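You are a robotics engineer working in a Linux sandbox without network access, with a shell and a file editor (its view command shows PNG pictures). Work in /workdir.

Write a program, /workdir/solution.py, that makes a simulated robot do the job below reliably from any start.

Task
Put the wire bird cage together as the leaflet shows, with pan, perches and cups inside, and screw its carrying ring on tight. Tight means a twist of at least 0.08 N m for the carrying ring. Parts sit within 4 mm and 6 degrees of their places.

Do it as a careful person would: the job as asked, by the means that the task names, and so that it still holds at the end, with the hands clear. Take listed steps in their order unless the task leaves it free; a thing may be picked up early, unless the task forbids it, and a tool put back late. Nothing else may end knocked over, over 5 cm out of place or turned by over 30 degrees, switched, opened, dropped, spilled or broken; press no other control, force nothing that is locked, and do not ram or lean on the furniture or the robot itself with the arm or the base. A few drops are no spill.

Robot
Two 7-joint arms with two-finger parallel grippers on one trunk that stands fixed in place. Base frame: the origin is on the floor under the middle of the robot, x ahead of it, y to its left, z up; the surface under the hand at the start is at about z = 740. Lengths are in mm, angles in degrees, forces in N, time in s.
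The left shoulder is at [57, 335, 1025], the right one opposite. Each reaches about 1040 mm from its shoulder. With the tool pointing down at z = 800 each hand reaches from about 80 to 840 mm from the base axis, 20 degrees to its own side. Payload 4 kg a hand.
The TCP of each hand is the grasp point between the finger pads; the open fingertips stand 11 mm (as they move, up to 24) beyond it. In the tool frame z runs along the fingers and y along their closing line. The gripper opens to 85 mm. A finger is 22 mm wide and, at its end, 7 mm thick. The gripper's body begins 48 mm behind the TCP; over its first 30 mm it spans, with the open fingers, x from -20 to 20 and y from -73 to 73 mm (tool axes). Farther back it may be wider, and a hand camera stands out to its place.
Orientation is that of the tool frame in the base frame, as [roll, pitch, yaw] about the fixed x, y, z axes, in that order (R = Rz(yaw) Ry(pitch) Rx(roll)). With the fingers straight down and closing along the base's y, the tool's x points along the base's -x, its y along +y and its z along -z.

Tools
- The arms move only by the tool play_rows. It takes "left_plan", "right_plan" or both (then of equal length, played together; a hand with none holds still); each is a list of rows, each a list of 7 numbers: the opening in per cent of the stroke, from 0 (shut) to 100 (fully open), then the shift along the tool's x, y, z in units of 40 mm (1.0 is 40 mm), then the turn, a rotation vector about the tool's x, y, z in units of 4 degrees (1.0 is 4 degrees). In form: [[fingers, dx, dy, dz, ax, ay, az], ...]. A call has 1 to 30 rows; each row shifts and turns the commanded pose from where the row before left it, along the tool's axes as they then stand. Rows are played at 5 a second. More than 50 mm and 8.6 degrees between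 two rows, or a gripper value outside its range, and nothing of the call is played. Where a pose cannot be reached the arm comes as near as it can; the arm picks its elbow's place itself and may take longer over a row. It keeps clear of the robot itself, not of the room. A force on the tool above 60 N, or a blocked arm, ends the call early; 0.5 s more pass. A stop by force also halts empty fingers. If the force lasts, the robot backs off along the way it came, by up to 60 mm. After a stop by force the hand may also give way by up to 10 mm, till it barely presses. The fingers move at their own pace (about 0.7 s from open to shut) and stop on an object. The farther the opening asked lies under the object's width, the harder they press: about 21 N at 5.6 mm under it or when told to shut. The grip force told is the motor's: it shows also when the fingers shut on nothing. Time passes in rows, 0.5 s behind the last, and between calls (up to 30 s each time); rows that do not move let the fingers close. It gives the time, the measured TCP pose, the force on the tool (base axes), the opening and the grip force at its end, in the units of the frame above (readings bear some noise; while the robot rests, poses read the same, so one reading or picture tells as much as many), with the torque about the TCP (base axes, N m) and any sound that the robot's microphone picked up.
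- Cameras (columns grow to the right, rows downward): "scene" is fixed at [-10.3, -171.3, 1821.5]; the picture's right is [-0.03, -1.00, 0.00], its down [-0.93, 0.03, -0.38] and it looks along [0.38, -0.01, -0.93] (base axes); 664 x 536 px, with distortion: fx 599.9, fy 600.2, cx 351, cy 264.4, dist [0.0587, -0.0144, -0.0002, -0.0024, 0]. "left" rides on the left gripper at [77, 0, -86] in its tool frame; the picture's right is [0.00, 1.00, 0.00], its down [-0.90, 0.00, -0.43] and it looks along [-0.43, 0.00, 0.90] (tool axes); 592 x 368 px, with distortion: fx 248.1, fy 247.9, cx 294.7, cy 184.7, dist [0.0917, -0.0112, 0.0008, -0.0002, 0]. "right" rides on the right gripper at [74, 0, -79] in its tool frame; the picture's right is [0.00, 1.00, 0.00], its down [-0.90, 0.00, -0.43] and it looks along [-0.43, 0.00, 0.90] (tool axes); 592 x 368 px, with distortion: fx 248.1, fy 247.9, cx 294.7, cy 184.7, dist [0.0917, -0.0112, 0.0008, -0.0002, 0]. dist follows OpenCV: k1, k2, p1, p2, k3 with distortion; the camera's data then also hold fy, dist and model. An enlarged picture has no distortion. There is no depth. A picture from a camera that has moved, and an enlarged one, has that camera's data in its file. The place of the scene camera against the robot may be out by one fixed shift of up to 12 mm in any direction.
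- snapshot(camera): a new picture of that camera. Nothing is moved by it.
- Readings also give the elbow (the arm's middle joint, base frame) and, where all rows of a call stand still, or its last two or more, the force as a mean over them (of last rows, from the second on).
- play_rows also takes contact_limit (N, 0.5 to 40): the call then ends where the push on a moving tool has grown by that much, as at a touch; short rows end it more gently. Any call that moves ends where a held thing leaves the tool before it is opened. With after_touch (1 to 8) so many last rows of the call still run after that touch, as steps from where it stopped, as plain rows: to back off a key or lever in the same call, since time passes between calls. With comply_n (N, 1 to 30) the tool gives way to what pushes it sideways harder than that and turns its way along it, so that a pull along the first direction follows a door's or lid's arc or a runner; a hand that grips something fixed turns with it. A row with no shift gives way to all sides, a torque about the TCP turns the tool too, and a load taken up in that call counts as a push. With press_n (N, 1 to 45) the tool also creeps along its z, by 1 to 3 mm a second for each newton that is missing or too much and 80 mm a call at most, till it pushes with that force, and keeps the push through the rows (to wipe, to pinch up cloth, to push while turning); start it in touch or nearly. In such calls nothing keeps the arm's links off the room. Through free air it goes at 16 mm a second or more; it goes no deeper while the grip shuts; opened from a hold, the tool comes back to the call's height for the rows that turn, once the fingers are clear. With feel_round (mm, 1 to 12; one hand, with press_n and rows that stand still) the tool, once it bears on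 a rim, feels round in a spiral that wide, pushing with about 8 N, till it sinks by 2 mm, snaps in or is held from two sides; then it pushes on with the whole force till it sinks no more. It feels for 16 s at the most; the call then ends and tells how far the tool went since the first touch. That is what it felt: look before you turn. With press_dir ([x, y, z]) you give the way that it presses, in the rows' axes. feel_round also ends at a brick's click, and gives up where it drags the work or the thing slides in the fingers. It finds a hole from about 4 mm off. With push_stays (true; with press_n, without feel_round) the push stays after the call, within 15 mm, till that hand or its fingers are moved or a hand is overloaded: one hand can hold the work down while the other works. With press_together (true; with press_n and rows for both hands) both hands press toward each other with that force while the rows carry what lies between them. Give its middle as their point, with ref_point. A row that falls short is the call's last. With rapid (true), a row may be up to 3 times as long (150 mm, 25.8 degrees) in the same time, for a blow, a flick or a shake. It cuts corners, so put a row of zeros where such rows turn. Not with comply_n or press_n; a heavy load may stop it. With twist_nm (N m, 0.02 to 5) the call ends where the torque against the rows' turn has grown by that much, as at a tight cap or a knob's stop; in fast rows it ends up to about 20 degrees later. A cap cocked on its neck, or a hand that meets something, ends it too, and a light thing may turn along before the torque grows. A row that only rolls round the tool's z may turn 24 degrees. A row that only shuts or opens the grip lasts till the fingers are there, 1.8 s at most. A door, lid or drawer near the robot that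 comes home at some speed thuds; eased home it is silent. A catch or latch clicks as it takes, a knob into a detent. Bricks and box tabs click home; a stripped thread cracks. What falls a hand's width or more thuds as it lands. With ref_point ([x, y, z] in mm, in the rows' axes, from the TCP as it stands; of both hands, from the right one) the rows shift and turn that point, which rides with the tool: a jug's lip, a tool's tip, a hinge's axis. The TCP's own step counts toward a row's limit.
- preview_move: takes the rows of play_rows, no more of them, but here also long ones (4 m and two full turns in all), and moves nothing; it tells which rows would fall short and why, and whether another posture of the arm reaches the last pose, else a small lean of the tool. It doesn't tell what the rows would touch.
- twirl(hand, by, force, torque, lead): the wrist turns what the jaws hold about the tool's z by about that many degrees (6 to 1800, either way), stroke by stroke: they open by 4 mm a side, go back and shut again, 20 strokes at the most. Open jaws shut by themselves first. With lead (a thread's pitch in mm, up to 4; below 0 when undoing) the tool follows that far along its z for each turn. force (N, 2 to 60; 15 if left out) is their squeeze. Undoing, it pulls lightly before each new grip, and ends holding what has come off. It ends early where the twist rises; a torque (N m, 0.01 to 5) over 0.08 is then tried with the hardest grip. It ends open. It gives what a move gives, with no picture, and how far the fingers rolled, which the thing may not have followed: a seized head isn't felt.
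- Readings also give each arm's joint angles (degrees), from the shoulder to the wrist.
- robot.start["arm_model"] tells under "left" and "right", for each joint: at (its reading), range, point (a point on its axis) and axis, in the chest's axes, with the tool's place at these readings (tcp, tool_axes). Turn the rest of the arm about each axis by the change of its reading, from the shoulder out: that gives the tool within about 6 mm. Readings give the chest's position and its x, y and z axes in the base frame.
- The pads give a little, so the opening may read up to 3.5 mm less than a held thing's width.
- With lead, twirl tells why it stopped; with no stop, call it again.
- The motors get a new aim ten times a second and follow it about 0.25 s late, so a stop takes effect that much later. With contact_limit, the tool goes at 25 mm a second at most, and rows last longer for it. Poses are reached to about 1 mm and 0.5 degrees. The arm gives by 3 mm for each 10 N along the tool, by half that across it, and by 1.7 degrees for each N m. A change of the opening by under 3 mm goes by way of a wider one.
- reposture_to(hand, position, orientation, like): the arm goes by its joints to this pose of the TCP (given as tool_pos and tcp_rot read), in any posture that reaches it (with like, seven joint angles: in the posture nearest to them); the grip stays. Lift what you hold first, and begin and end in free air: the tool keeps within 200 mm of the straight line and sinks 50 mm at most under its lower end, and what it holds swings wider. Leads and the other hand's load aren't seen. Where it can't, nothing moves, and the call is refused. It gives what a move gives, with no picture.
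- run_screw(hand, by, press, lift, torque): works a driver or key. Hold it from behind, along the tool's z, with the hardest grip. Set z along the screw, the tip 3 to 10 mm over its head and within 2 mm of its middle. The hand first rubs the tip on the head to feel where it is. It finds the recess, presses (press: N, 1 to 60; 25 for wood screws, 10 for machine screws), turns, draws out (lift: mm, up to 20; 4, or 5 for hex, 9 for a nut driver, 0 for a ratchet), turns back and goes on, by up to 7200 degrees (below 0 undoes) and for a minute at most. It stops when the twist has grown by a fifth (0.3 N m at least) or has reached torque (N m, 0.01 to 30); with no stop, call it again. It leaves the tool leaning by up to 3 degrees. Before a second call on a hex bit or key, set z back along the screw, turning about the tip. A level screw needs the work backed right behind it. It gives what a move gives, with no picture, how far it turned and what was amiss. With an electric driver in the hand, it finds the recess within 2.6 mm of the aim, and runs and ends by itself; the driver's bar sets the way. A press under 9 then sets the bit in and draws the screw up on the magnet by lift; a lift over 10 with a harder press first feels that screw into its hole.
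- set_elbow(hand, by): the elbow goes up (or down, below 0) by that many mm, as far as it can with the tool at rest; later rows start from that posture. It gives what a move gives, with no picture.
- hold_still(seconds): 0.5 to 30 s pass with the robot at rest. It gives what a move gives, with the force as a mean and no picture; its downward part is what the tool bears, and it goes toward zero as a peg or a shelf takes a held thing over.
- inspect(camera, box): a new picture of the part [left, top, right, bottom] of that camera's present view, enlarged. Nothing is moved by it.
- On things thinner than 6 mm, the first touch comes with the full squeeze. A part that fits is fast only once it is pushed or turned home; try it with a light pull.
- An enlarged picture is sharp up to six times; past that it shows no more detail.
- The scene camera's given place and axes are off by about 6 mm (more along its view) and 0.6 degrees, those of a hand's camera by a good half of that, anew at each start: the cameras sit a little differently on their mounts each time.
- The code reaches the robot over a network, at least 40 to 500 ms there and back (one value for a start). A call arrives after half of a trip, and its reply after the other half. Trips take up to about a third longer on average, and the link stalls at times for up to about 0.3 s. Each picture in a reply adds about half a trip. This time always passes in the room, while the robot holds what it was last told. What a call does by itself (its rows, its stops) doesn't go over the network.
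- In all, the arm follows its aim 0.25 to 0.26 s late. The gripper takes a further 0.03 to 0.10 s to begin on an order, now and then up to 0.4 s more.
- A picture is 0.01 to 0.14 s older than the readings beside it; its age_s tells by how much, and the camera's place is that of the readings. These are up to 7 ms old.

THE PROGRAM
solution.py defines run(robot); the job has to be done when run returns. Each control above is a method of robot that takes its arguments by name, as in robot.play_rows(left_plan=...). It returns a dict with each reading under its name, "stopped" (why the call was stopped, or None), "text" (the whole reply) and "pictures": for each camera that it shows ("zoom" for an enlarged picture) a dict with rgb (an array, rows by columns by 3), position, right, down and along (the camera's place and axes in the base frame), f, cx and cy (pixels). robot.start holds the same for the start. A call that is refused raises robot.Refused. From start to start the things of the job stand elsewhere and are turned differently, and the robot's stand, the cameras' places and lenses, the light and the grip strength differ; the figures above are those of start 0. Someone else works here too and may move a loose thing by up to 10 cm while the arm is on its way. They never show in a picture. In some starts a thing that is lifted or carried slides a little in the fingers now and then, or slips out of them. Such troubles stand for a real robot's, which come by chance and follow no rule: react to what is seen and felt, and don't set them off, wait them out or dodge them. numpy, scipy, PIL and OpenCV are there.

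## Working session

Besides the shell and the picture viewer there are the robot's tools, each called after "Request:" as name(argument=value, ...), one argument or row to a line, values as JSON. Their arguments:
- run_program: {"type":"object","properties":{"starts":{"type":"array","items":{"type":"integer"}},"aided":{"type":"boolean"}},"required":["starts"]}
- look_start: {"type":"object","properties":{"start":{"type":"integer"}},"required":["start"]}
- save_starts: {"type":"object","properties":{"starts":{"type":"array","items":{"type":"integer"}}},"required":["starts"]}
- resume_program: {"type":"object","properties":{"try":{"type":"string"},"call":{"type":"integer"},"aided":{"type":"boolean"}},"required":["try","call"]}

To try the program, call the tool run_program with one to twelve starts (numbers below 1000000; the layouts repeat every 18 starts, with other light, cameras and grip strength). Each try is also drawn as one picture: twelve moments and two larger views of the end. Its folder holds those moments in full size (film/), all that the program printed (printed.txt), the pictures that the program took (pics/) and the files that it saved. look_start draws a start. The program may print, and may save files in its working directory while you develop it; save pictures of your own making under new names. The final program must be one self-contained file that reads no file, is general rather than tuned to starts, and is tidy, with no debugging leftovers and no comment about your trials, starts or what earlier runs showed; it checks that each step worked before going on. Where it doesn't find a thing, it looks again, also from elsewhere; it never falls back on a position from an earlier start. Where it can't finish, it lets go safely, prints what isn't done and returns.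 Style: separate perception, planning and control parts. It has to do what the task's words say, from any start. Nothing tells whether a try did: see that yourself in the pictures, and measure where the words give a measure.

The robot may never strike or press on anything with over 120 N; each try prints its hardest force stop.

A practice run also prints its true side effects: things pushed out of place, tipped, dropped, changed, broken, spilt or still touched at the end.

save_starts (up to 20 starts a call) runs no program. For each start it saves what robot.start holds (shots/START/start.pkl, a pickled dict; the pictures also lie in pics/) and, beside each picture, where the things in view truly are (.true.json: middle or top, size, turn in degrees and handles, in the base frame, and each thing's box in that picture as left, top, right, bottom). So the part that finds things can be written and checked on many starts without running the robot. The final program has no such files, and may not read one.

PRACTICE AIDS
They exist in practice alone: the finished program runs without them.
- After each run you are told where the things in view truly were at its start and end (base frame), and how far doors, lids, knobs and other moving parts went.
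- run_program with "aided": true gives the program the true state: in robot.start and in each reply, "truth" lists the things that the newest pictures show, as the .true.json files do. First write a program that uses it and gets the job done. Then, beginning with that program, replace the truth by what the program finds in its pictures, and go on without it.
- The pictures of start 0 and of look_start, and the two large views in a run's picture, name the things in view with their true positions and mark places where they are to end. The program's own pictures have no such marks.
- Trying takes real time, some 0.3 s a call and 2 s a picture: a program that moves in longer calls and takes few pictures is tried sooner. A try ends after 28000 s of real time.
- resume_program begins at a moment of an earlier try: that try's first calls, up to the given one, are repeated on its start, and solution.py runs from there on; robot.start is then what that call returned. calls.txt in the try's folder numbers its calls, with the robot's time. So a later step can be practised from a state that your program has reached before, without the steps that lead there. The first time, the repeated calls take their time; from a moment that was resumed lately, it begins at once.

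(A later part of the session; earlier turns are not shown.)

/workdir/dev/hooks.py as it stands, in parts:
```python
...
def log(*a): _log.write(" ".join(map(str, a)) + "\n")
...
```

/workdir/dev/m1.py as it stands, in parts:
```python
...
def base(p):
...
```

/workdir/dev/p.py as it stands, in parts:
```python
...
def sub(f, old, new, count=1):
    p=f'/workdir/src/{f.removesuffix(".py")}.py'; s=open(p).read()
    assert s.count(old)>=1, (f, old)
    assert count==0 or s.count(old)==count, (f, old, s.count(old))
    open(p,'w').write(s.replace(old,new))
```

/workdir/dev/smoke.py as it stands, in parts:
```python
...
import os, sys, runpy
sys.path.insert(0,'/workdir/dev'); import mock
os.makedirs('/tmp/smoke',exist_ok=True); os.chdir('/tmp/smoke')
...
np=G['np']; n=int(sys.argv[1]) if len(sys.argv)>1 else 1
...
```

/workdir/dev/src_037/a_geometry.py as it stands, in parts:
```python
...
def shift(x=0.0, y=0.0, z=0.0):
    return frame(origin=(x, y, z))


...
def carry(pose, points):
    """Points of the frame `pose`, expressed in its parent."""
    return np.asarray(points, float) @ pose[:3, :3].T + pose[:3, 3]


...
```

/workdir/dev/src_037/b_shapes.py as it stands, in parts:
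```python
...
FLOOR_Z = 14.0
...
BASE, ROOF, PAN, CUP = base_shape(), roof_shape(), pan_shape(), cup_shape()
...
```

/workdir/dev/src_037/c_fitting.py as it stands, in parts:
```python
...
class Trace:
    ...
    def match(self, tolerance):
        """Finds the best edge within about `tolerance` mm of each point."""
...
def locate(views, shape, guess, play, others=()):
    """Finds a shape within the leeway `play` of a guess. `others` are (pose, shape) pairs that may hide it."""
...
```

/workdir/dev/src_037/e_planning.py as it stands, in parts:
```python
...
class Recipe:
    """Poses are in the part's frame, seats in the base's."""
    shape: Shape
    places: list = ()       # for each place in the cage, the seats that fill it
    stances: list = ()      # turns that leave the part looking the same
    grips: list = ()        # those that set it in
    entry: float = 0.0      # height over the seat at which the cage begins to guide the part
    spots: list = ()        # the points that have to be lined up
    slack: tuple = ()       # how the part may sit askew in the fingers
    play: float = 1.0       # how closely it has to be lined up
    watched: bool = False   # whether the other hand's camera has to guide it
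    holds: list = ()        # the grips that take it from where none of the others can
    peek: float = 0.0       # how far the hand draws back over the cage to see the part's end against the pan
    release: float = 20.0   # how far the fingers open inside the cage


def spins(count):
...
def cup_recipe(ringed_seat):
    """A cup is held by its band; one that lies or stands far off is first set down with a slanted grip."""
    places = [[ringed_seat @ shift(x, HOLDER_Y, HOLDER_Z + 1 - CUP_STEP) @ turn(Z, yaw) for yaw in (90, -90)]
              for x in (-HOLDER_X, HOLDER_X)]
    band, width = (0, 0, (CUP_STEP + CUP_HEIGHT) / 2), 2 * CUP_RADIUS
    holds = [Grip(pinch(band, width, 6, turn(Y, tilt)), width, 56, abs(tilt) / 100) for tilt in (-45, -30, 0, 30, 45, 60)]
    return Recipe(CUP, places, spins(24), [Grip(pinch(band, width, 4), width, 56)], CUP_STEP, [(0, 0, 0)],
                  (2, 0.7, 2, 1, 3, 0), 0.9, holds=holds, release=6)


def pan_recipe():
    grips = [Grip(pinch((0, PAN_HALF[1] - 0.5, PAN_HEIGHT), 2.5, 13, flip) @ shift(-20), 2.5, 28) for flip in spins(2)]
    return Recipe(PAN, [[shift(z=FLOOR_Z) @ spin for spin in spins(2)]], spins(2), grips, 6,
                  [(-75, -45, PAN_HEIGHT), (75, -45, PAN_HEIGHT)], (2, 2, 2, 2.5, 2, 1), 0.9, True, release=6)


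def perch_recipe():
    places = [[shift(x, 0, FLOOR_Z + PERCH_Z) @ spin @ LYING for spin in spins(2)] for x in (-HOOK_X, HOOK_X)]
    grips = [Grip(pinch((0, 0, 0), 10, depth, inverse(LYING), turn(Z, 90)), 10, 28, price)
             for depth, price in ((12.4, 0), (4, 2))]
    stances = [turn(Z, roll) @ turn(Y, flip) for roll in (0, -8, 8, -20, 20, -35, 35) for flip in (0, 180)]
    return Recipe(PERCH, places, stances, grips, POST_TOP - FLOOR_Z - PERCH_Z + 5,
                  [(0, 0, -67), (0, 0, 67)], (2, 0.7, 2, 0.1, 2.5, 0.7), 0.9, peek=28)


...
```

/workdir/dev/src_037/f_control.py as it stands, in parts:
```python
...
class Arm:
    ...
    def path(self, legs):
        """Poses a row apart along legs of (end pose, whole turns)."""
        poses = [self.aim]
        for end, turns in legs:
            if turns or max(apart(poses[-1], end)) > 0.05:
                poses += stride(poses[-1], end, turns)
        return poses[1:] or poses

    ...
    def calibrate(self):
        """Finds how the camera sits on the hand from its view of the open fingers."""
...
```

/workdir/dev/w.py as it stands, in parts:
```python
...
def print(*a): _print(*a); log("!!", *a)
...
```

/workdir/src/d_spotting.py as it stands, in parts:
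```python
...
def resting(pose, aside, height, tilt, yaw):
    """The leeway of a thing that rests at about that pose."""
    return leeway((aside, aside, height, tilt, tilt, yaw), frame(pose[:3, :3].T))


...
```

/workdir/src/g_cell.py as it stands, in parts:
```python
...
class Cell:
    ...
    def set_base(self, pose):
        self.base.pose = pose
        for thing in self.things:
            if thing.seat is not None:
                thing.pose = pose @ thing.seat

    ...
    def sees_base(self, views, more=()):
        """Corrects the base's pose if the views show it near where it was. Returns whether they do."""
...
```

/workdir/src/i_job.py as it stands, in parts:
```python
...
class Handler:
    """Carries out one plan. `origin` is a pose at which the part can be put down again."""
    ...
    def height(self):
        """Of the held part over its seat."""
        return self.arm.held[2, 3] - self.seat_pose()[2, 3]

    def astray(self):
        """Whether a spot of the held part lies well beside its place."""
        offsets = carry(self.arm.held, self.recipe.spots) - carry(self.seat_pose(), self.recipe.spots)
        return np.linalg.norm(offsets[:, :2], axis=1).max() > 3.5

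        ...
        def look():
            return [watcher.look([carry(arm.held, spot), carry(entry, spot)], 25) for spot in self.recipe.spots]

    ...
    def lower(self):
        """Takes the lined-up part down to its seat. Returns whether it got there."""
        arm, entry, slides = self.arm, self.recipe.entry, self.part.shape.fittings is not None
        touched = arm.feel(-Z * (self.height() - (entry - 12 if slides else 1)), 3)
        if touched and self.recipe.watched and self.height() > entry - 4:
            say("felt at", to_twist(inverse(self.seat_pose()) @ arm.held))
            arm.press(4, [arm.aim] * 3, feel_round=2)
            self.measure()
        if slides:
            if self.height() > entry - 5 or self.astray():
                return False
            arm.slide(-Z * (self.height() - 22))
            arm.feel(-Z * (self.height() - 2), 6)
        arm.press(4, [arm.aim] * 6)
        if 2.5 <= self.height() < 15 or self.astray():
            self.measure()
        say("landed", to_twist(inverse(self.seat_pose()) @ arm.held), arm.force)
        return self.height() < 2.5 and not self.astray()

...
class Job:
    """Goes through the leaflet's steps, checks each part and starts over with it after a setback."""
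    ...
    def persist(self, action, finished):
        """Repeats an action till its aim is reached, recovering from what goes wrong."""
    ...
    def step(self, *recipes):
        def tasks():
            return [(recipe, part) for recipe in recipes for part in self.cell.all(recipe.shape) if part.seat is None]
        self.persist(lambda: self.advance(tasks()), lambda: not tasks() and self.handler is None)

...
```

```bash
cd /workdir; sed -n 417,507p runs/040_start160/log.txt | grep "press_n\|  fit\|##" | cut -c1-210 | sed 's/.press_dir.*\]}//'; cat dev/landstat.py
```

```text
## plan perch right grip 0 cost 1.30 from [343.33  66.95 766.06] yaw -94.84 lean 90.02 to [ 40.   0. 105.] yaw 0.00 lean 90.00
  fit 99 PERCH q=0.95 n=188 [342.82  67.55 763.92] yaw 85.17 lean 90.32 moved [ 0.57 -2.13 -0.56  0.34  0.    0.  ] ['v070_c244r']
247 450.0 play_rows {'right_plan': 5, 'press_n': 2.5,   r [343.1, 67.5, 772.6] [179.9, 0.1, -4.9] F[-0.3, 0.3, 3.2] M[0.02, -0.02, 
  fit 100 PERCH q=0.84 n=121 [ 431.76 -129.41  925.43] yaw 90.23 lean 91.67 moved [ 0.8   2.71  0.1   1.75 -0.13 -0.  ] ['v071_c254r']
  fit 101 BASE q=0.70 n=600 [ 460.   -169.78  741.95] yaw 90.33 lean 0.07 moved [-0.56  0.76  0.6   0.1   0.08 -0.24] ['v072_c255r']
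259 470.6 play_rows {'right_plan': 6, 'press_n': 4,   r [460.4, -129.1, 856.4] [-179.8, -1.7, 0.4] F[0.0, -1.0, 3.4] M[-0.06, 0.18,
  fit 102 PERCH q=0.87 n=119 [ 461.22 -129.62  851.03] yaw 91.03 lean 92.80 moved [-0.47  1.12  1.09  2.63  0.7   0.  ] ['v073_c260r']
  fit 103 BASE q=0.75 n=600 [ 460.06 -169.88  741.57] yaw 90.36 lean 0.19 moved [-0.1  -0.05 -0.38 -0.06  0.1   0.03] ['v074_c261r']
## landed [-0.05  4.57  1.61  2.9   0.67  0.23] [ 0.  -1.   3.4]
## stuck [-0.05  4.57  1.61  2.9   0.67  0.23]
  fit 104 PERCH q=0.91 n=114 [ 430.07 -130.19  921.51] yaw 90.29 lean 89.81 moved [-0.04  1.13 -0.93  0.11 -0.03  0.  ] ['v075_c265r']
  fit 105 BASE q=0.75 n=600 [ 460.55 -171.03  742.26] yaw 90.38 lean 0.42 moved [-1.16 -0.49  0.69 -0.21  0.14  0.01] ['v076_c266r']
269 481.8 play_rows {'right_plan': 6, 'press_n': 4,   r [460.1, -129.9, 857.9] [-180.0, -4.3, -0.2] F[0.6, -0.8, 4.0] M[-0.01, 0.2
  fit 106 PERCH q=0.91 n=116 [ 459.82 -130.14  853.95] yaw 89.96 lean 91.96 moved [ 0.36  0.24 -0.42  1.65 -0.43  0.  ] ['v077_c270r']
  fit 107 BASE q=0.77 n=600 [ 460.05 -170.2   741.58] yaw 90.35 lean 0.29 moved [ 0.84  0.5  -0.67  0.18 -0.04 -0.02] ['v078_c271r']
## landed [-0.43  7.54  0.27  2.09 -0.39  0.11] [ 0.6 -0.8  4. ]
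## stuck [-0.43  7.54  0.27  2.09 -0.39  0.11]
  fit 108 PERCH q=0.94 n=117 [ 431.39 -130.5   918.34] yaw 90.52 lean 88.53 moved [-0.35 -0.51  0.49 -0.83  0.4  -0.  ] ['v079_c275r']
  fit 109 BASE q=0.77 n=600 [ 460.34 -170.51  741.29] yaw 90.37 lean 0.37 moved [-0.31 -0.29 -0.3  -0.03  0.08  0.02] ['v080_c276r']
279 493.0 play_rows {'right_plan': 6, 'press_n': 4,   r [459.9, -129.5, 856.1] [179.9, -5.2, 0.1] F[0.0, -0.3, 4.2] M[-0.01, 0.19,
  fit 110 PERCH q=0.97 n=116 [ 461.19 -130.02  849.97] yaw 90.58 lean 90.11 moved [ 0.06 -1.66  1.04 -0.12 -0.06  0.  ] ['v081_c280r']
  fit 111 BASE q=0.79 n=600 [ 460.1  -170.11  741.45] yaw 90.34 lean 0.33 moved [ 0.41  0.24  0.16  0.07 -0.02 -0.03] ['v082_c281r']
## landed [-0.51  3.74  1.51  0.2   0.24  0.06] [ 0.  -0.3  4.2]
## stuck [-0.51  3.74  1.51  0.2   0.24  0.06]
  fit 112 PERCH q=0.91 n=117 [ 430.62 -130.05  920.78] yaw 90.50 lean 89.99 moved [ 0.08  0.41 -1.01  0.19 -0.08  0.  ] ['v083_c286r']
  fit 113 BASE q=0.76 n=600 [ 460.35 -170.7   741.9 ] yaw 90.44 lean 0.43 moved [-0.59 -0.25  0.45 -0.2  -0.    0.1 ] ['v084_c287r']
290 506.3 play_rows {'right_plan': 6, 'press_n': 4,   r [459.1, -129.6, 854.6] [179.9, -5.2, 0.2] F[-0.5, -0.1, 3.6] M[-0.03, 0.27
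## landed [ 0.07  2.19 -0.1   0.59  0.16  0.06] [-0.5 -0.1  3.6]
  fit 114 BASE q=0.71 n=600 [ 460.09 -170.34  741.  ] yaw 90.29 lean 0.33 moved [ 0.37  0.27 -0.9   0.05 -0.09 -0.15] ['v086_c295r']
  fit 115 PERCH q=0.91 n=311 [ 459.23 -129.67  845.73] yaw 90.12 lean 89.26 moved [ 0.27 -0.11 -0.19 -0.49 -0.18 -0.  ] ['v085_c294r', 'v086_c295r']
## check perch 0.91 [ 0.27 -0.11 -0.19 -0.49 -0.18 -0.  ]
## DONE call 295 t 510.7 real 1080
import sys,glob,re,numpy as np
from collections import defaultdict
D=defaultdict(list)
for r in sys.argv[1:]:
  for f in sorted(glob.glob(f'/workdir/runs/{r}_*/log.txt')):
    part=None
    for l in open(f):
        m=re.match(r'## plan (.*?) (left|right) grip',l)
        if m: part=m.group(1)
        if l.startswith('## landed'):
            v=[float(x) for x in re.findall(r'-?\d+\.?\d*(?:e-?\d+)?',l)]
            D[part].append((f.split('/')[3],v))
for k,vs in D.items():
    a=np.array([v for _,v in vs]); half={'long wall':95,'door wall':65,'ringed wall':65,'roof':130,'pan':100,'perch':67,'cup':0}[k]
    lat=np.hypot(a[:,0],a[:,1])+np.radians(abs(a[:,5]))*half*(k!='perch')
    print(k,len(a),'lateral pct',np.percentile(lat,[50,90,99,100]).round(2),'F',np.percentile(np.hypot(a[:,6],a[:,7]),[50,90,99,100]).round(1))
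    for (n,v),x in zip(vs,lat):
        if x>2.5: print('     ',n,v)
```

```bash
cd /workdir; R=runs/040_start160/fits; python3 dev/mont.py view/a.png 3 0.9 0 $R/100_PERCH.jpg $R/102_PERCH.jpg $R/104_PERCH.jpg $R/106_PERCH.jpg $R/108_PERCH.jpg $R/110_PERCH.jpg; grep -n "def perch_shape" -A12 src/b_shapes.py
```

```text
219:def perch_shape():
220-    """A rod along z, with its origin in the middle."""
221-    return Shape(circle(5, shift(z=-67)) + circle(5, shift(z=67)), profile=[(5, -67), (5, 67)])
222-
223-
224-RACK_SLOTS = (-115.0, -40.0, 55.4, 125.5)
225-RACK_MIDDLE = -35.0
226-RACK_PERCHES = (72.0, 115.0)
227-LYING = turn(X, 90)
228-RACK_PLACES = [*(shift(RACK_MIDDLE, y, BOARD_TOP) @ turn(X, -5) for y in RACK_SLOTS),
229-               *(shift(x, -80, 24) @ LYING for x in RACK_PERCHES)]
230-
231-
```

View /workdir/view/a.png

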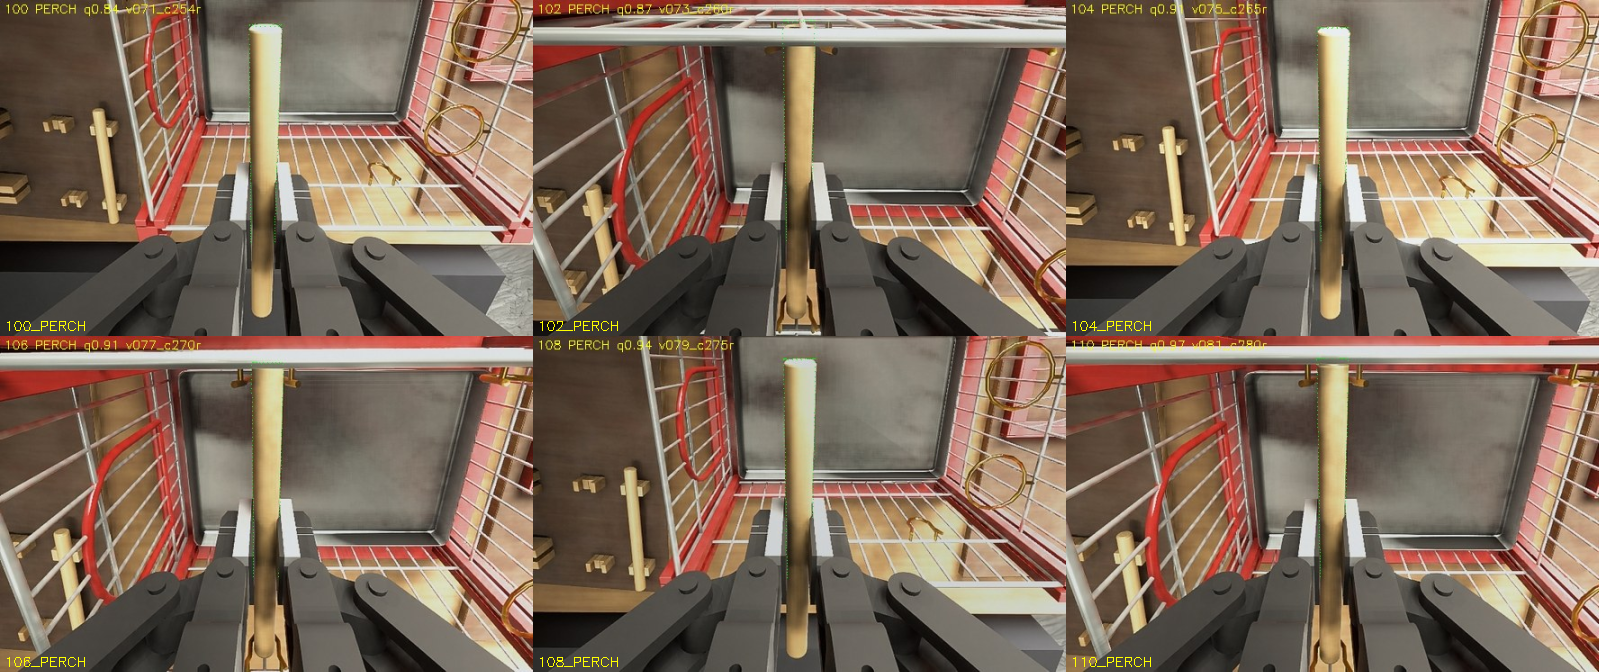

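```bash
cd /workdir; cat > dev/landstat2.py << 'PYEOF'
import sys,glob,re,numpy as np
from collections import defaultdict
D=defaultdict(list)
for f in sorted(glob.glob('/workdir/runs/03[3-9]_*/log.txt')+glob.glob('/workdir/runs/04*/log.txt')):
    part=None
    for l in open(f):
        m=re.match(r'## plan (.*?) (left|right) grip',l)
        if m: part=m.group(1)
        if l.startswith('## landed'):
            v=[float(x) for x in re.findall(r'-?\d+\.?\d*(?:e-?\d+)?',l)]
            D[part].append((f.split('/')[3],v[1] if part=='perch' else v[2],v))
for k,vs in D.items():
    h=np.array([x[1] for x in vs])
    print(k,len(h),np.percentile(h,[0,5,50,95]).round(1))
    out=defaultdict(list)
    for n,x,v in vs:
        if x>2.3: out[n].append(round(x,1))
    print('    ',dict(out))
PYEOF
python3 dev/landstat2.py; sed -n 140,187p runs/040_start163/log.txt | cut -c1-190 | sed 's/.press_dir.*\]}//'
```

```text
pan 63 [-2.3 -1.3 -0.   1.1]
     {'036_start127': [12.5]}
long wall 140 [-2.  -0.2  0.3  2.9]
     {'034_start105': [2.9, 3.4], '036_start129': [11.1, 11.7, 11.2, 10.8, 10.7, 12.2]}
ringed wall 63 [-0.2 -0.1  0.3  0.7]
     {}
door wall 64 [-0.5 -0.2  0.2  1. ]
     {}
perch 136 [-4.6 -1.6  0.9  5. ]
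     {'033_start83': [2.4], '036_start124': [2.3], '036_start126': [2.5], '036_start131': [11.6, 3.0], '040_start160': [4.6, 7.5, 3.7], '040_start162': [2.4], '040_start163': [5.6, 4.8, 4.5, 5.0, 4.7, 4.6, 4.2, 5.0, 4.7, 5.1, 5.2, 5.0, 4.2, 4.4, 4.5, 4.6, 4.0, 4.5, 4.4, 2.9], '040_start166': [2.4], '040_start168': [2.5], '040_start171': [2.4]}
cup 108 [-2.6 -2.1 -1.1 -0.1]
     {}
roof 62 [-1.4 -0.5  0.2  0.5]
     {}
71  preview_move {'left_plan': 11}   every row is in reach
72 148.9 play_rows {'left_plan': 11}  l [587.3, 9.7, 923.5] [-180.0, 29.2, 72.3] F[0.2, -0.1, 0.1] M[-0.02, -0.01, -0.01] gap 85.0 J[7, 49, -23, 64, -13, 67, -89]  left joints allow a turn a
73  inspect {'camera': 'left', 'box': [73, 86, 490, 345]}   
  fit 39 PAN q=1.00 n=80 [ 532.44 -152.43  916.05] yaw 6.57 lean 0.92 moved [ 1.35  0.54 -2.64  0.89  0.06  0.13] ['v027_c73l']
  fit 40 BASE q=0.92 n=600 [ 532.45 -152.67  741.89] yaw 6.52 lean 0.18 moved [ 1.57  1.44  1.35 -0.06 -0.02  0.09] ['v027_c73l']
74 150.4 play_rows {'right_plan': 2, 'comply_n': 30.0}  r [504.1, -95.0, 935.1] [179.1, 0.0, 6.4] F[-0.7, -0.3, -1.4] M[0.07, 0.05, -0.01] gap 3.3 J[27, 32, -2, 84, 2, 64, -23]  right joints
75 156.6 play_rows {'right_plan': 23, 'comply_n': 30.0, 'contact_limit': 3}  r [504.1, -95.1, 799.5] [179.1, 0.0, 6.3] F[0.4, 0.2, -1.2] M[0.06, 0.04, -0.01] gap 3.3 J[27, 43, -2, 93, 3, 44,
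76  inspect {'camera': 'left', 'box': [214, 189, 313, 250]}   
77  inspect {'camera': 'left', 'box': [308, 169, 407, 230]}   
78  preview_move {'left_plan': 26}   every row is in reach
79 169.2 play_rows {'left_plan': 30}  l [436.6, 60.2, 994.7] [-149.8, -14.0, -111.1] F[0.4, 0.4, -0.4] M[-0.01, 0.0, 0.01] gap 85.0 J[-26, 18, -70, 119, 34, 24, 42]  left joints allow a turn
80 174.1 play_rows {'left_plan': 21}  l [369.4, -76.8, 865.0] [179.8, 44.5, 156.1] F[-0.6, 0.2, 0.0] M[0.0, -0.02, 0.0] gap 85.0 J[35, 46, -52, 125, 108, 66, 43]  left joints allow a turn ab
81 175.6 set_elbow {'hand': 'left', 'by': 43.13063305549895}  l [369.2, -76.6, 865.0] [179.9, 44.5, 156.1] F[-0.3, 0.6, 0.8] M[-0.02, 0.0, 0.02] gap 85.0 J[47, 38, -33, 126, 108, 51, 38]  
82  inspect {'camera': 'left', 'box': [175, 155, 274, 216]}   
83  inspect {'camera': 'left', 'box': [245, 182, 343, 243]}   
  fit 41 PAN q=0.98 n=545 [ 533.62 -153.73  767.06] yaw 6.05 lean 0.05 moved [ 1.45 -1.46 -1.81 -0.06  0.04 -0.42] ['v028_c76l', 'v029_c77l', 'v030_c82l', 'v031_c83l']
  fit 42 BASE q=0.91 n=1041 [ 531.26 -154.39  740.34] yaw 6.35 lean 0.56 moved [-1.38 -1.57 -1.55 -0.37  0.26 -0.16] ['v028_c76l', 'v029_c77l', 'v030_c82l', 'v031_c83l']
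84 178.2 play_rows {'right_plan': 1, 'comply_n': 30.0}  r [502.2, -96.0, 800.0] [179.1, -0.1, 6.3] F[-0.3, 0.2, -1.1] M[0.07, 0.0, 0.02] gap 3.3 J[27, 42, -2, 94, 3, 44, -24]  right joints a
>> lower cpu 74
85 179.4 play_rows {'right_plan': 3, 'comply_n': 30.0, 'contact_limit': 3}  r [502.4, -95.8, 788.1] [179.1, 0.0, 6.3] F[-0.1, -0.2, -1.1] M[0.05, 0.02, -0.03] gap 3.3 J[27, 44, -2, 94, 3, 43
86 181.2 play_rows {'right_plan': 6, 'press_n': 4,   r [502.5, -95.3, 786.2] [179.1, 0.0, 6.3] F[-0.8, 0.3, 2.5] M[0.07, -0.07,
## landed [ 0.68  0.36 -0.47  0.49 -0.19 -0.3 ] [-0.8  0.3  2.5]
87  inspect {'camera': 'left', 'box': [71, 79, 463, 323]}   
  fit 43 BASE q=0.88 n=399 [ 531.57 -154.35  742.45] yaw 6.22 lean 0.34 moved [ 0.31 -0.01  2.11  0.2  -0.12 -0.13] ['v032_c87l']
  fit 44 PAN q=0.97 n=111 [ 530.1  -152.6   755.54] yaw 5.50 lean 0.45 moved [-1.28  1.82 -0.89 -0.06 -0.28 -0.72] ['v032_c87l']
## centre 0.97 [ 1.47 -1.66  0.  ]
88 182.4 play_rows {'right_plan': 1, 'comply_n': 30.0}  r [502.4, -95.4, 787.5] [179.1, -0.1, 6.3] F[-0.2, 0.0, -1.4] M[0.04, 0.04, 0.0] gap 2.6 J[27, 44, -2, 94, 3, 43, -24]  right joints a
89 183.2 play_rows {'right_plan': 1, 'comply_n': 30.0}  r [503.8, -97.6, 789.0] [179.1, -0.1, 6.3] F[0.5, 0.1, -1.2] M[0.07, 0.02, 0.03] gap 2.6 J[27, 44, -2, 94, 3, 43, -24]  right joints a
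90 184.1 play_rows {'right_plan': 1, 'comply_n': 30.0}  r [504.0, -96.5, 790.0] [179.1, 0.0, 6.3] F[-0.1, 0.0, -1.7] M[0.04, 0.02, -0.02] gap 2.6 J[27, 44, -2, 94, 3, 43, -24]  right joints 
91 185.8 play_rows {'right_plan': 6, 'press_n': 4,   r [504.2, -96.6, 786.3] [179.1, -0.1, 6.3] F[-1.3, -0.8, 6.0] M[0.03, 0.16
92  inspect {'camera': 'left', 'box': [69, 81, 464, 327]}   
  fit 45 BASE q=0.88 n=398 [ 531.61 -154.29  742.49] yaw 6.23 lean 0.31 moved [ 0.05  0.05  0.05  0.02 -0.03  0.01] ['v033_c92l']
  fit 46 PAN q=0.95 n=112 [ 530.08 -150.97  756.7 ] yaw 6.52 lean 0.45 moved [-1.16  3.39  0.23  0.02 -0.38  0.28] ['v033_c92l']
## centre 0.95 [ 1.52 -3.25 -0.  ]
93 187.1 play_rows {'right_plan': 1, 'comply_n': 30.0}  r [503.9, -96.7, 786.5] [179.1, 0.0, 6.3] F[-0.4, 0.9, -1.3] M[0.08, 0.01, -0.01] gap 2.6 J[27, 44, -2, 94, 3, 43, -24]  right joints 
94 187.9 play_rows {'right_plan': 1, 'comply_n': 30.0}  r [506.1, -100.3, 790.3] [179.1, 0.0, 6.3] F[0.3, -0.1, -0.8] M[0.09, 0.02, -0.01] gap 2.6 J[27, 44, -2, 94, 3, 43, -24]  right joints
95 188.7 play_rows {'right_plan': 1, 'comply_n': 30.0}  r [505.1, -99.6, 788.7] [179.1, -0.1, 6.4] F[-0.5, -0.3, -1.2] M[0.05, 0.02, -0.02] gap 2.6 J[27, 44, -2, 94, 3, 43, -24]  right joint
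96 189.5 play_rows {'right_plan': 1, 'comply_n': 30.0}  r [505.9, -100.0, 789.5] [179.1, 0.0, 6.3] F[0.4, 0.9, -1.8] M[0.08, 0.05, 0.01] gap 2.6 J[27, 44, -2, 94, 3, 43, -24]  right joints a
97 191.3 play_rows {'right_plan': 6, 'press_n': 4,   r [506.4, -99.6, 786.0] [179.1, -0.1, 6.2] F[0.1, -0.2, 2.6] M[0.06, 0.18,
98 192.1 play_rows {'right_plan': 1, 'comply_n': 30.0}  r [506.2, -99.6, 786.1] [179.1, -0.1, 6.3] F[-1.4, -0.5, -0.7] M[0.13, -0.21, -0.02] gap 3.0 J[27, 44, -2, 94, 3, 43, -24]  right join
99 193.4 play_rows {'right_plan': 1}  r [506.5, -99.6, 785.8] [178.8, 0.0, 6.5] F[0.1, -0.3, 0.5] M[-0.03, 0.0, -0.03] gap 8.0 J[27, 44, -1, 94, 3, 43, -24]  right joints allow a turn about 
100 196.0 play_rows {'right_plan': 10, 'comply_n': 30.0}  r [505.6, -99.2, 958.2] [178.9, -0.1, 6.5] F[-0.2, -0.2, -0.2] M[-0.01, 0.01, 0.01] gap 8.0 J[27, 30, -2, 82, 2, 68, -23]  right joi
>> check cpu 75
101  inspect {'camera': 'left', 'box': [68, 81, 464, 327]}   
  fit 47 BASE q=0.88 n=600 [ 531.13 -153.64  743.06] yaw 6.44 lean 0.28 moved [-0.41  0.7   0.57  0.03 -0.03  0.21] ['v034_c101l']
  fit 48 PAN q=0.95 n=148 [ 532.   -155.44  755.87] yaw 6.21 lean 0.28 moved [ 0.66 -1.96 -1.19  0.03  0.13 -0.23] ['v034_c101l']
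## check pan 0.95 [ 0.66 -1.96 -1.19  0.03  0.13 -0.23]
## DONE call 101 t 196.0 real 537
```

```bash
cd /workdir; R=runs/040_start163/fits; python3 dev/mont.py view/a.png 2 1.3 0 $R/044_PAN.jpg $R/046_PAN.jpg $R/048_PAN.jpg $R/047_BASE.jpg; python3 dev/mont.py view/b.png 1 0.65 0 $R/041_PAN.jpg $R/042_BASE.jpg; grep -n "def pan_shape" -A16 src/b_shapes.py; cat dev/panstat.py; cat runs/040_start163/printed.txt | head; ls runs/040_start163
```

```text
194:def pan_shape():
195-    corner = 6.0
196-    rim = [point for k, sides in enumerate([(1, 1), (-1, 1), (-1, -1), (1, -1)]) for point in
197-           arc(corner, 90 * k, 90 * k + 90, 3, shift(*np.multiply(np.subtract(PAN_HALF, corner), sides), PAN_HEIGHT))]
198-    x, y = np.subtract(PAN_HALF, 1)
199-    floor, upright = centred(x, y, (0, 1)), (0, PAN_HEIGHT)
200-    sides = [solid for side in (-1, 1) for solid in (box((-x, x), (side * y, side * (y + 1)), upright),
201-                                                     box((side * x, side * (x + 1)), (-y, y), upright))]
202-    return Shape(loop(rim), [floor, *sides], bulk=[floor, *sides], vague=lid(floor))
203-
204-
205-def cup_shape():
206-    lines = circle(10.8) + circle(CUP_RADIUS, shift(z=CUP_STEP))
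207-    lines += circle(CUP_RADIUS, shift(z=CUP_HEIGHT)) + circle(16.1, shift(z=CUP_HEIGHT))
208-    return Shape(lines, profile=[(10.8, 0), (14.7, 8), (14.7, CUP_STEP), (CUP_RADIUS, CUP_STEP),
209-                                 (CUP_RADIUS, CUP_HEIGHT)])
210-
import re,glob,sys,numpy as np
from scipy.spatial.transform import Rotation as R
def nums(s): return [float(x) for x in re.findall(r'-?\d+\.?\d*(?:e-?\d+)?',s)]
for f in sorted(sum((glob.glob(f'/workdir/runs/{r}_start*/log.txt') for r in sys.argv[1:]),[])):
    L=open(f).read().split('\n')
    try: i=next(k for k,l in enumerate(L) if l.startswith('## check pan'))
    except StopIteration: continue
    j=max(k for k in range(i) if L[k].startswith('## landed'))
    def tool(l):
        m=re.search(r' r \[(.*?)\] \[(.*?)\]',l); return np.array(nums(m[1])),R.from_euler('xyz',nums(m[2]),degrees=True).as_matrix(),nums(m[2])
    def pan(l):
        m=re.search(r'n=\d+ \[(.*?)\] yaw (\S+) lean (\S+)',l); return np.array(nums(m[1])),float(m[2]),float(m[3])
    p,A,e=tool(L[j-1]); c,yaw,_=pan(L[i-1])
    k=max(k for k in range(j) if 'PAN q' in L[k]); 
    t=max(q for q in range(k) if re.search(r' r \[',L[q])); p0,A0,e0=tool(L[t]); c0,y0,l0=pan(L[k])
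    flat=lambda A:R.from_euler('z',np.arctan2(A[1,0],A[0,0])).as_matrix()
    up=[tool(l)[0] for l in L[j+1:i] if re.search(r' r \[',l)]
    print(f.split('/')[-2],'after',(flat(A).T@(c-p)).round(1),round((yaw-e[2]+90)%180-90,1),'| held',(flat(A0).T@(c0-p0)).round(1),round((y0-e0[2]+90)%180-90,1),l0,'| tool rp',e[:2],'drift',[(flat(A).T@(u-p)).round(1)[:2].tolist() for u in up[:3]])
Setback: the perch does not go in.
Setback: the perch does not go in.
Setback: the perch does not go in.
Setback: the perch does not go in.
Setback: the perch does not go in.
Setback: the perch does not go in.
calls.txt
film
film.png
fits
log.txt
pics
printed.txt
solution.py
views
```

View /workdir/view/a.png

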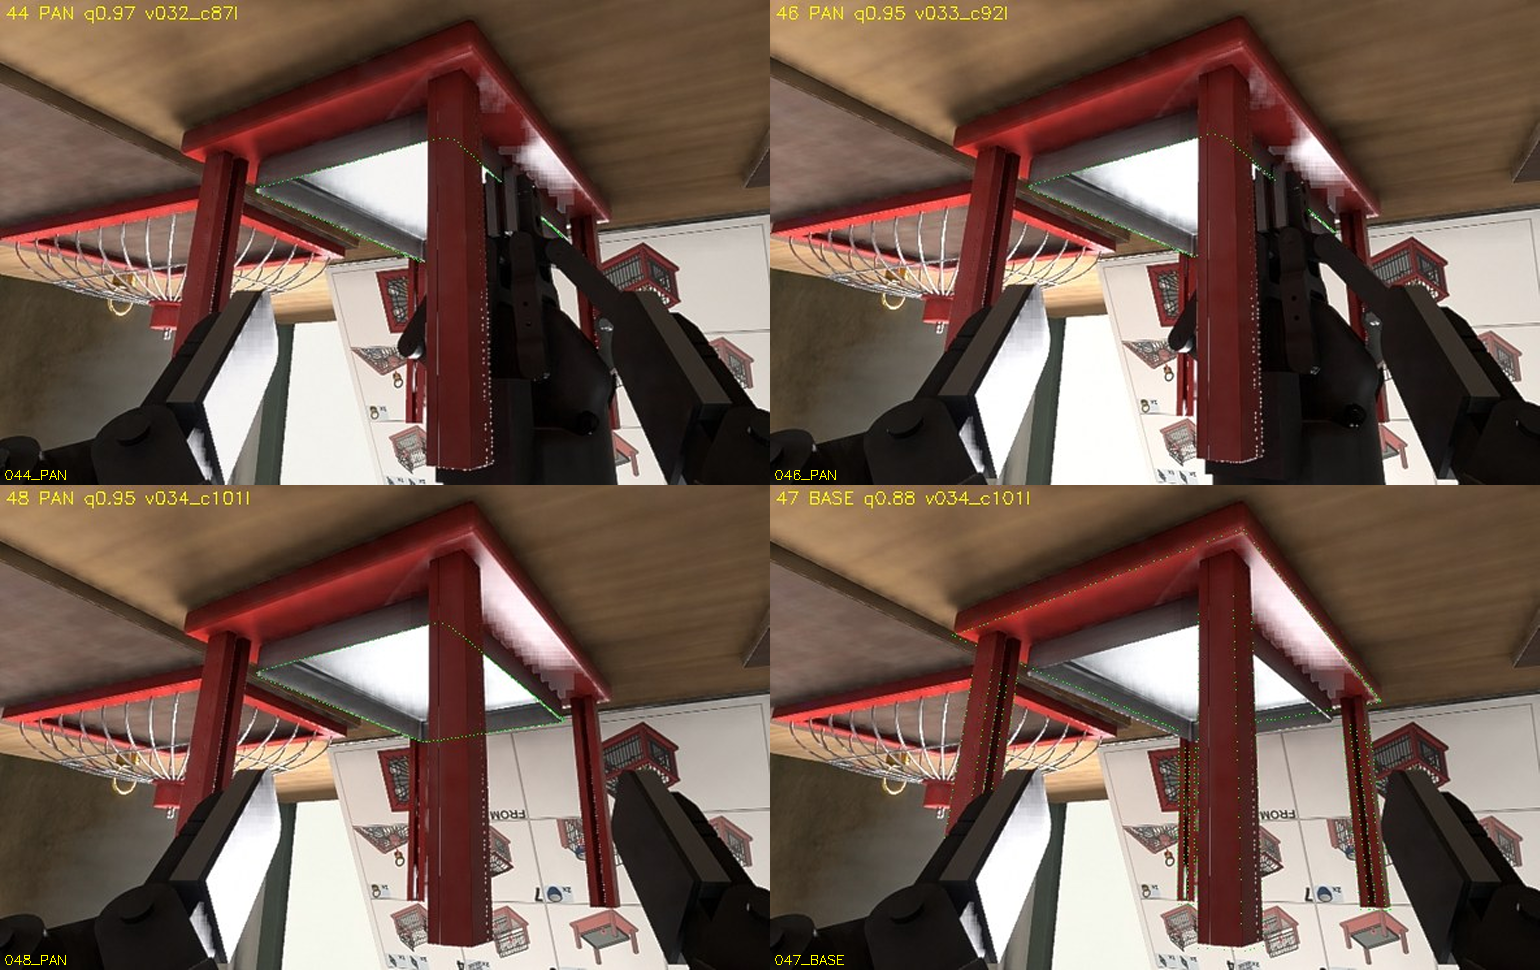

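View /workdir/view/b.png

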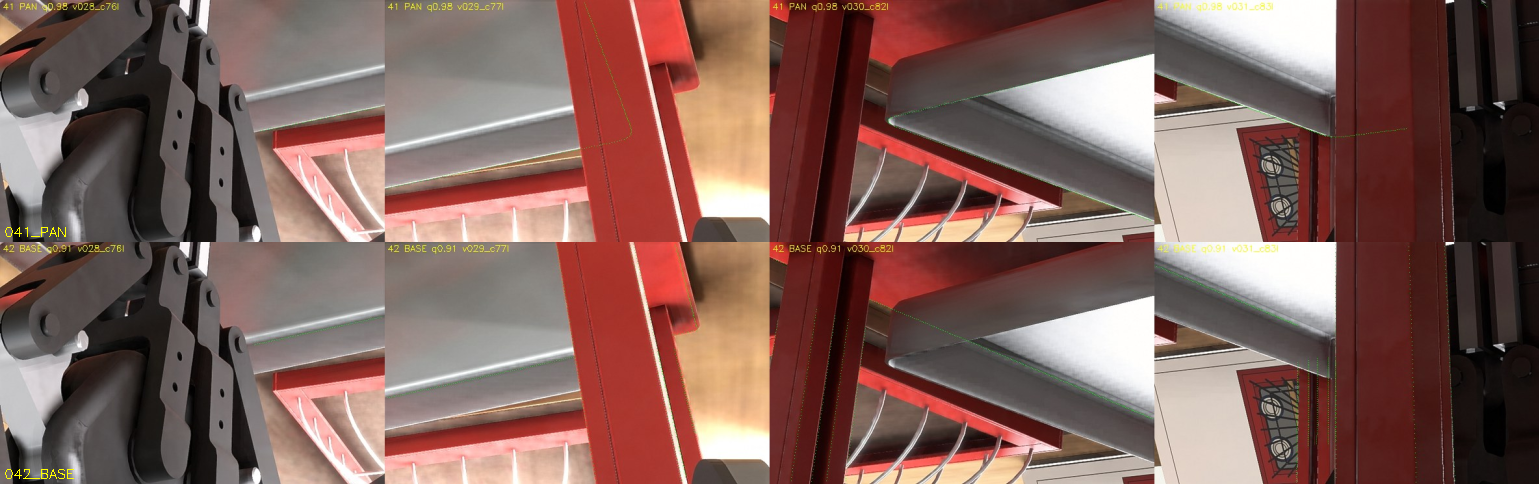

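```bash
cd /workdir; cat > dev/x_pan.py << 'PYEOF'
def _pan_offset(cell, arm, tag, more=()):
    seat = cell.base.pose @ shift(z=FLOOR_Z)
    view = arm.look(np.vstack([carry(seat, PAN.corners), carry(cell.base.pose, BASE.corners)]))
    keep = cell.base.pose
    ok = cell.sees_base([view], [(seat, PAN)])
    seat = cell.base.pose @ shift(z=FLOOR_Z)
    fit = locate([view], PAN, seat, resting(seat, 3, 0.5, 0.3, 1.5), [(cell.base.pose, BASE)])
    print(tag, ok, round(fit.quality, 2), sum(map(len, fit.traces)), (fit.pose - seat)[:2, 3].round(1))
    cell.set_base(keep)
def _centre(self):
    _pan_offset(self.cell, self.arm, "own  ")
    _pan_offset(self.cell, self.arm.other, "watch")
Handler.centre = _centre
def _check(self):
    _pan_offset(self.cell, self.handler.arm, "own after  ")
    _pan_offset(self.cell, self.handler.arm.other, "watch after")
    self.handler = None
Job.check = _check
def _assemble(self):
    for arm in self.cell.arms:
        arm.calibrate()
    self.persist(self.scout.survey, lambda: self.scout.surveyed)
    self.step(pan_recipe())
Job.assemble = _assemble
PYEOF
python3 - << 'PYEOF'
import sys
sys.path.insert(0,'/workdir/dev')
from p import sub
sub('e_planning.py','''    release: float = 20.0   # how far the fingers open inside the cage
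''','''    release: float = 20.0   # how far the fingers open inside the cage
    proud: float = 2.5      # how high over its seat it may seem to stop and yet be in
''')
sub('e_planning.py','''0.9, peek=28)''','''0.9, peek=28, proud=6.5)''')
sub('e_planning.py','''holds=holds, release=6)''','''holds=holds, release=6, proud=5)''')
sub('i_job.py','''        if 2.5 <= self.height() < 15 or self.astray():''','''        if self.recipe.proud <= self.height() < 15 or self.astray():''')
sub('i_job.py','''        return self.height() < 2.5 and not self.astray()''','''        return self.height() < self.recipe.proud and not self.astray()''')
PYEOF
dev/build.sh dev/w.py dev/x_pan.py; python3 dev/smoke.py 1 | tail -6
```

```text
2402 solution.py
own   True 1.0 0 [0. 0.]
watch True 1.0 0 [0. 0.]
own after   True 1.0 0 [0. 0.]
watch after True 1.0 0 [0. 0.]
smoke ended 95 calls 129 s
```

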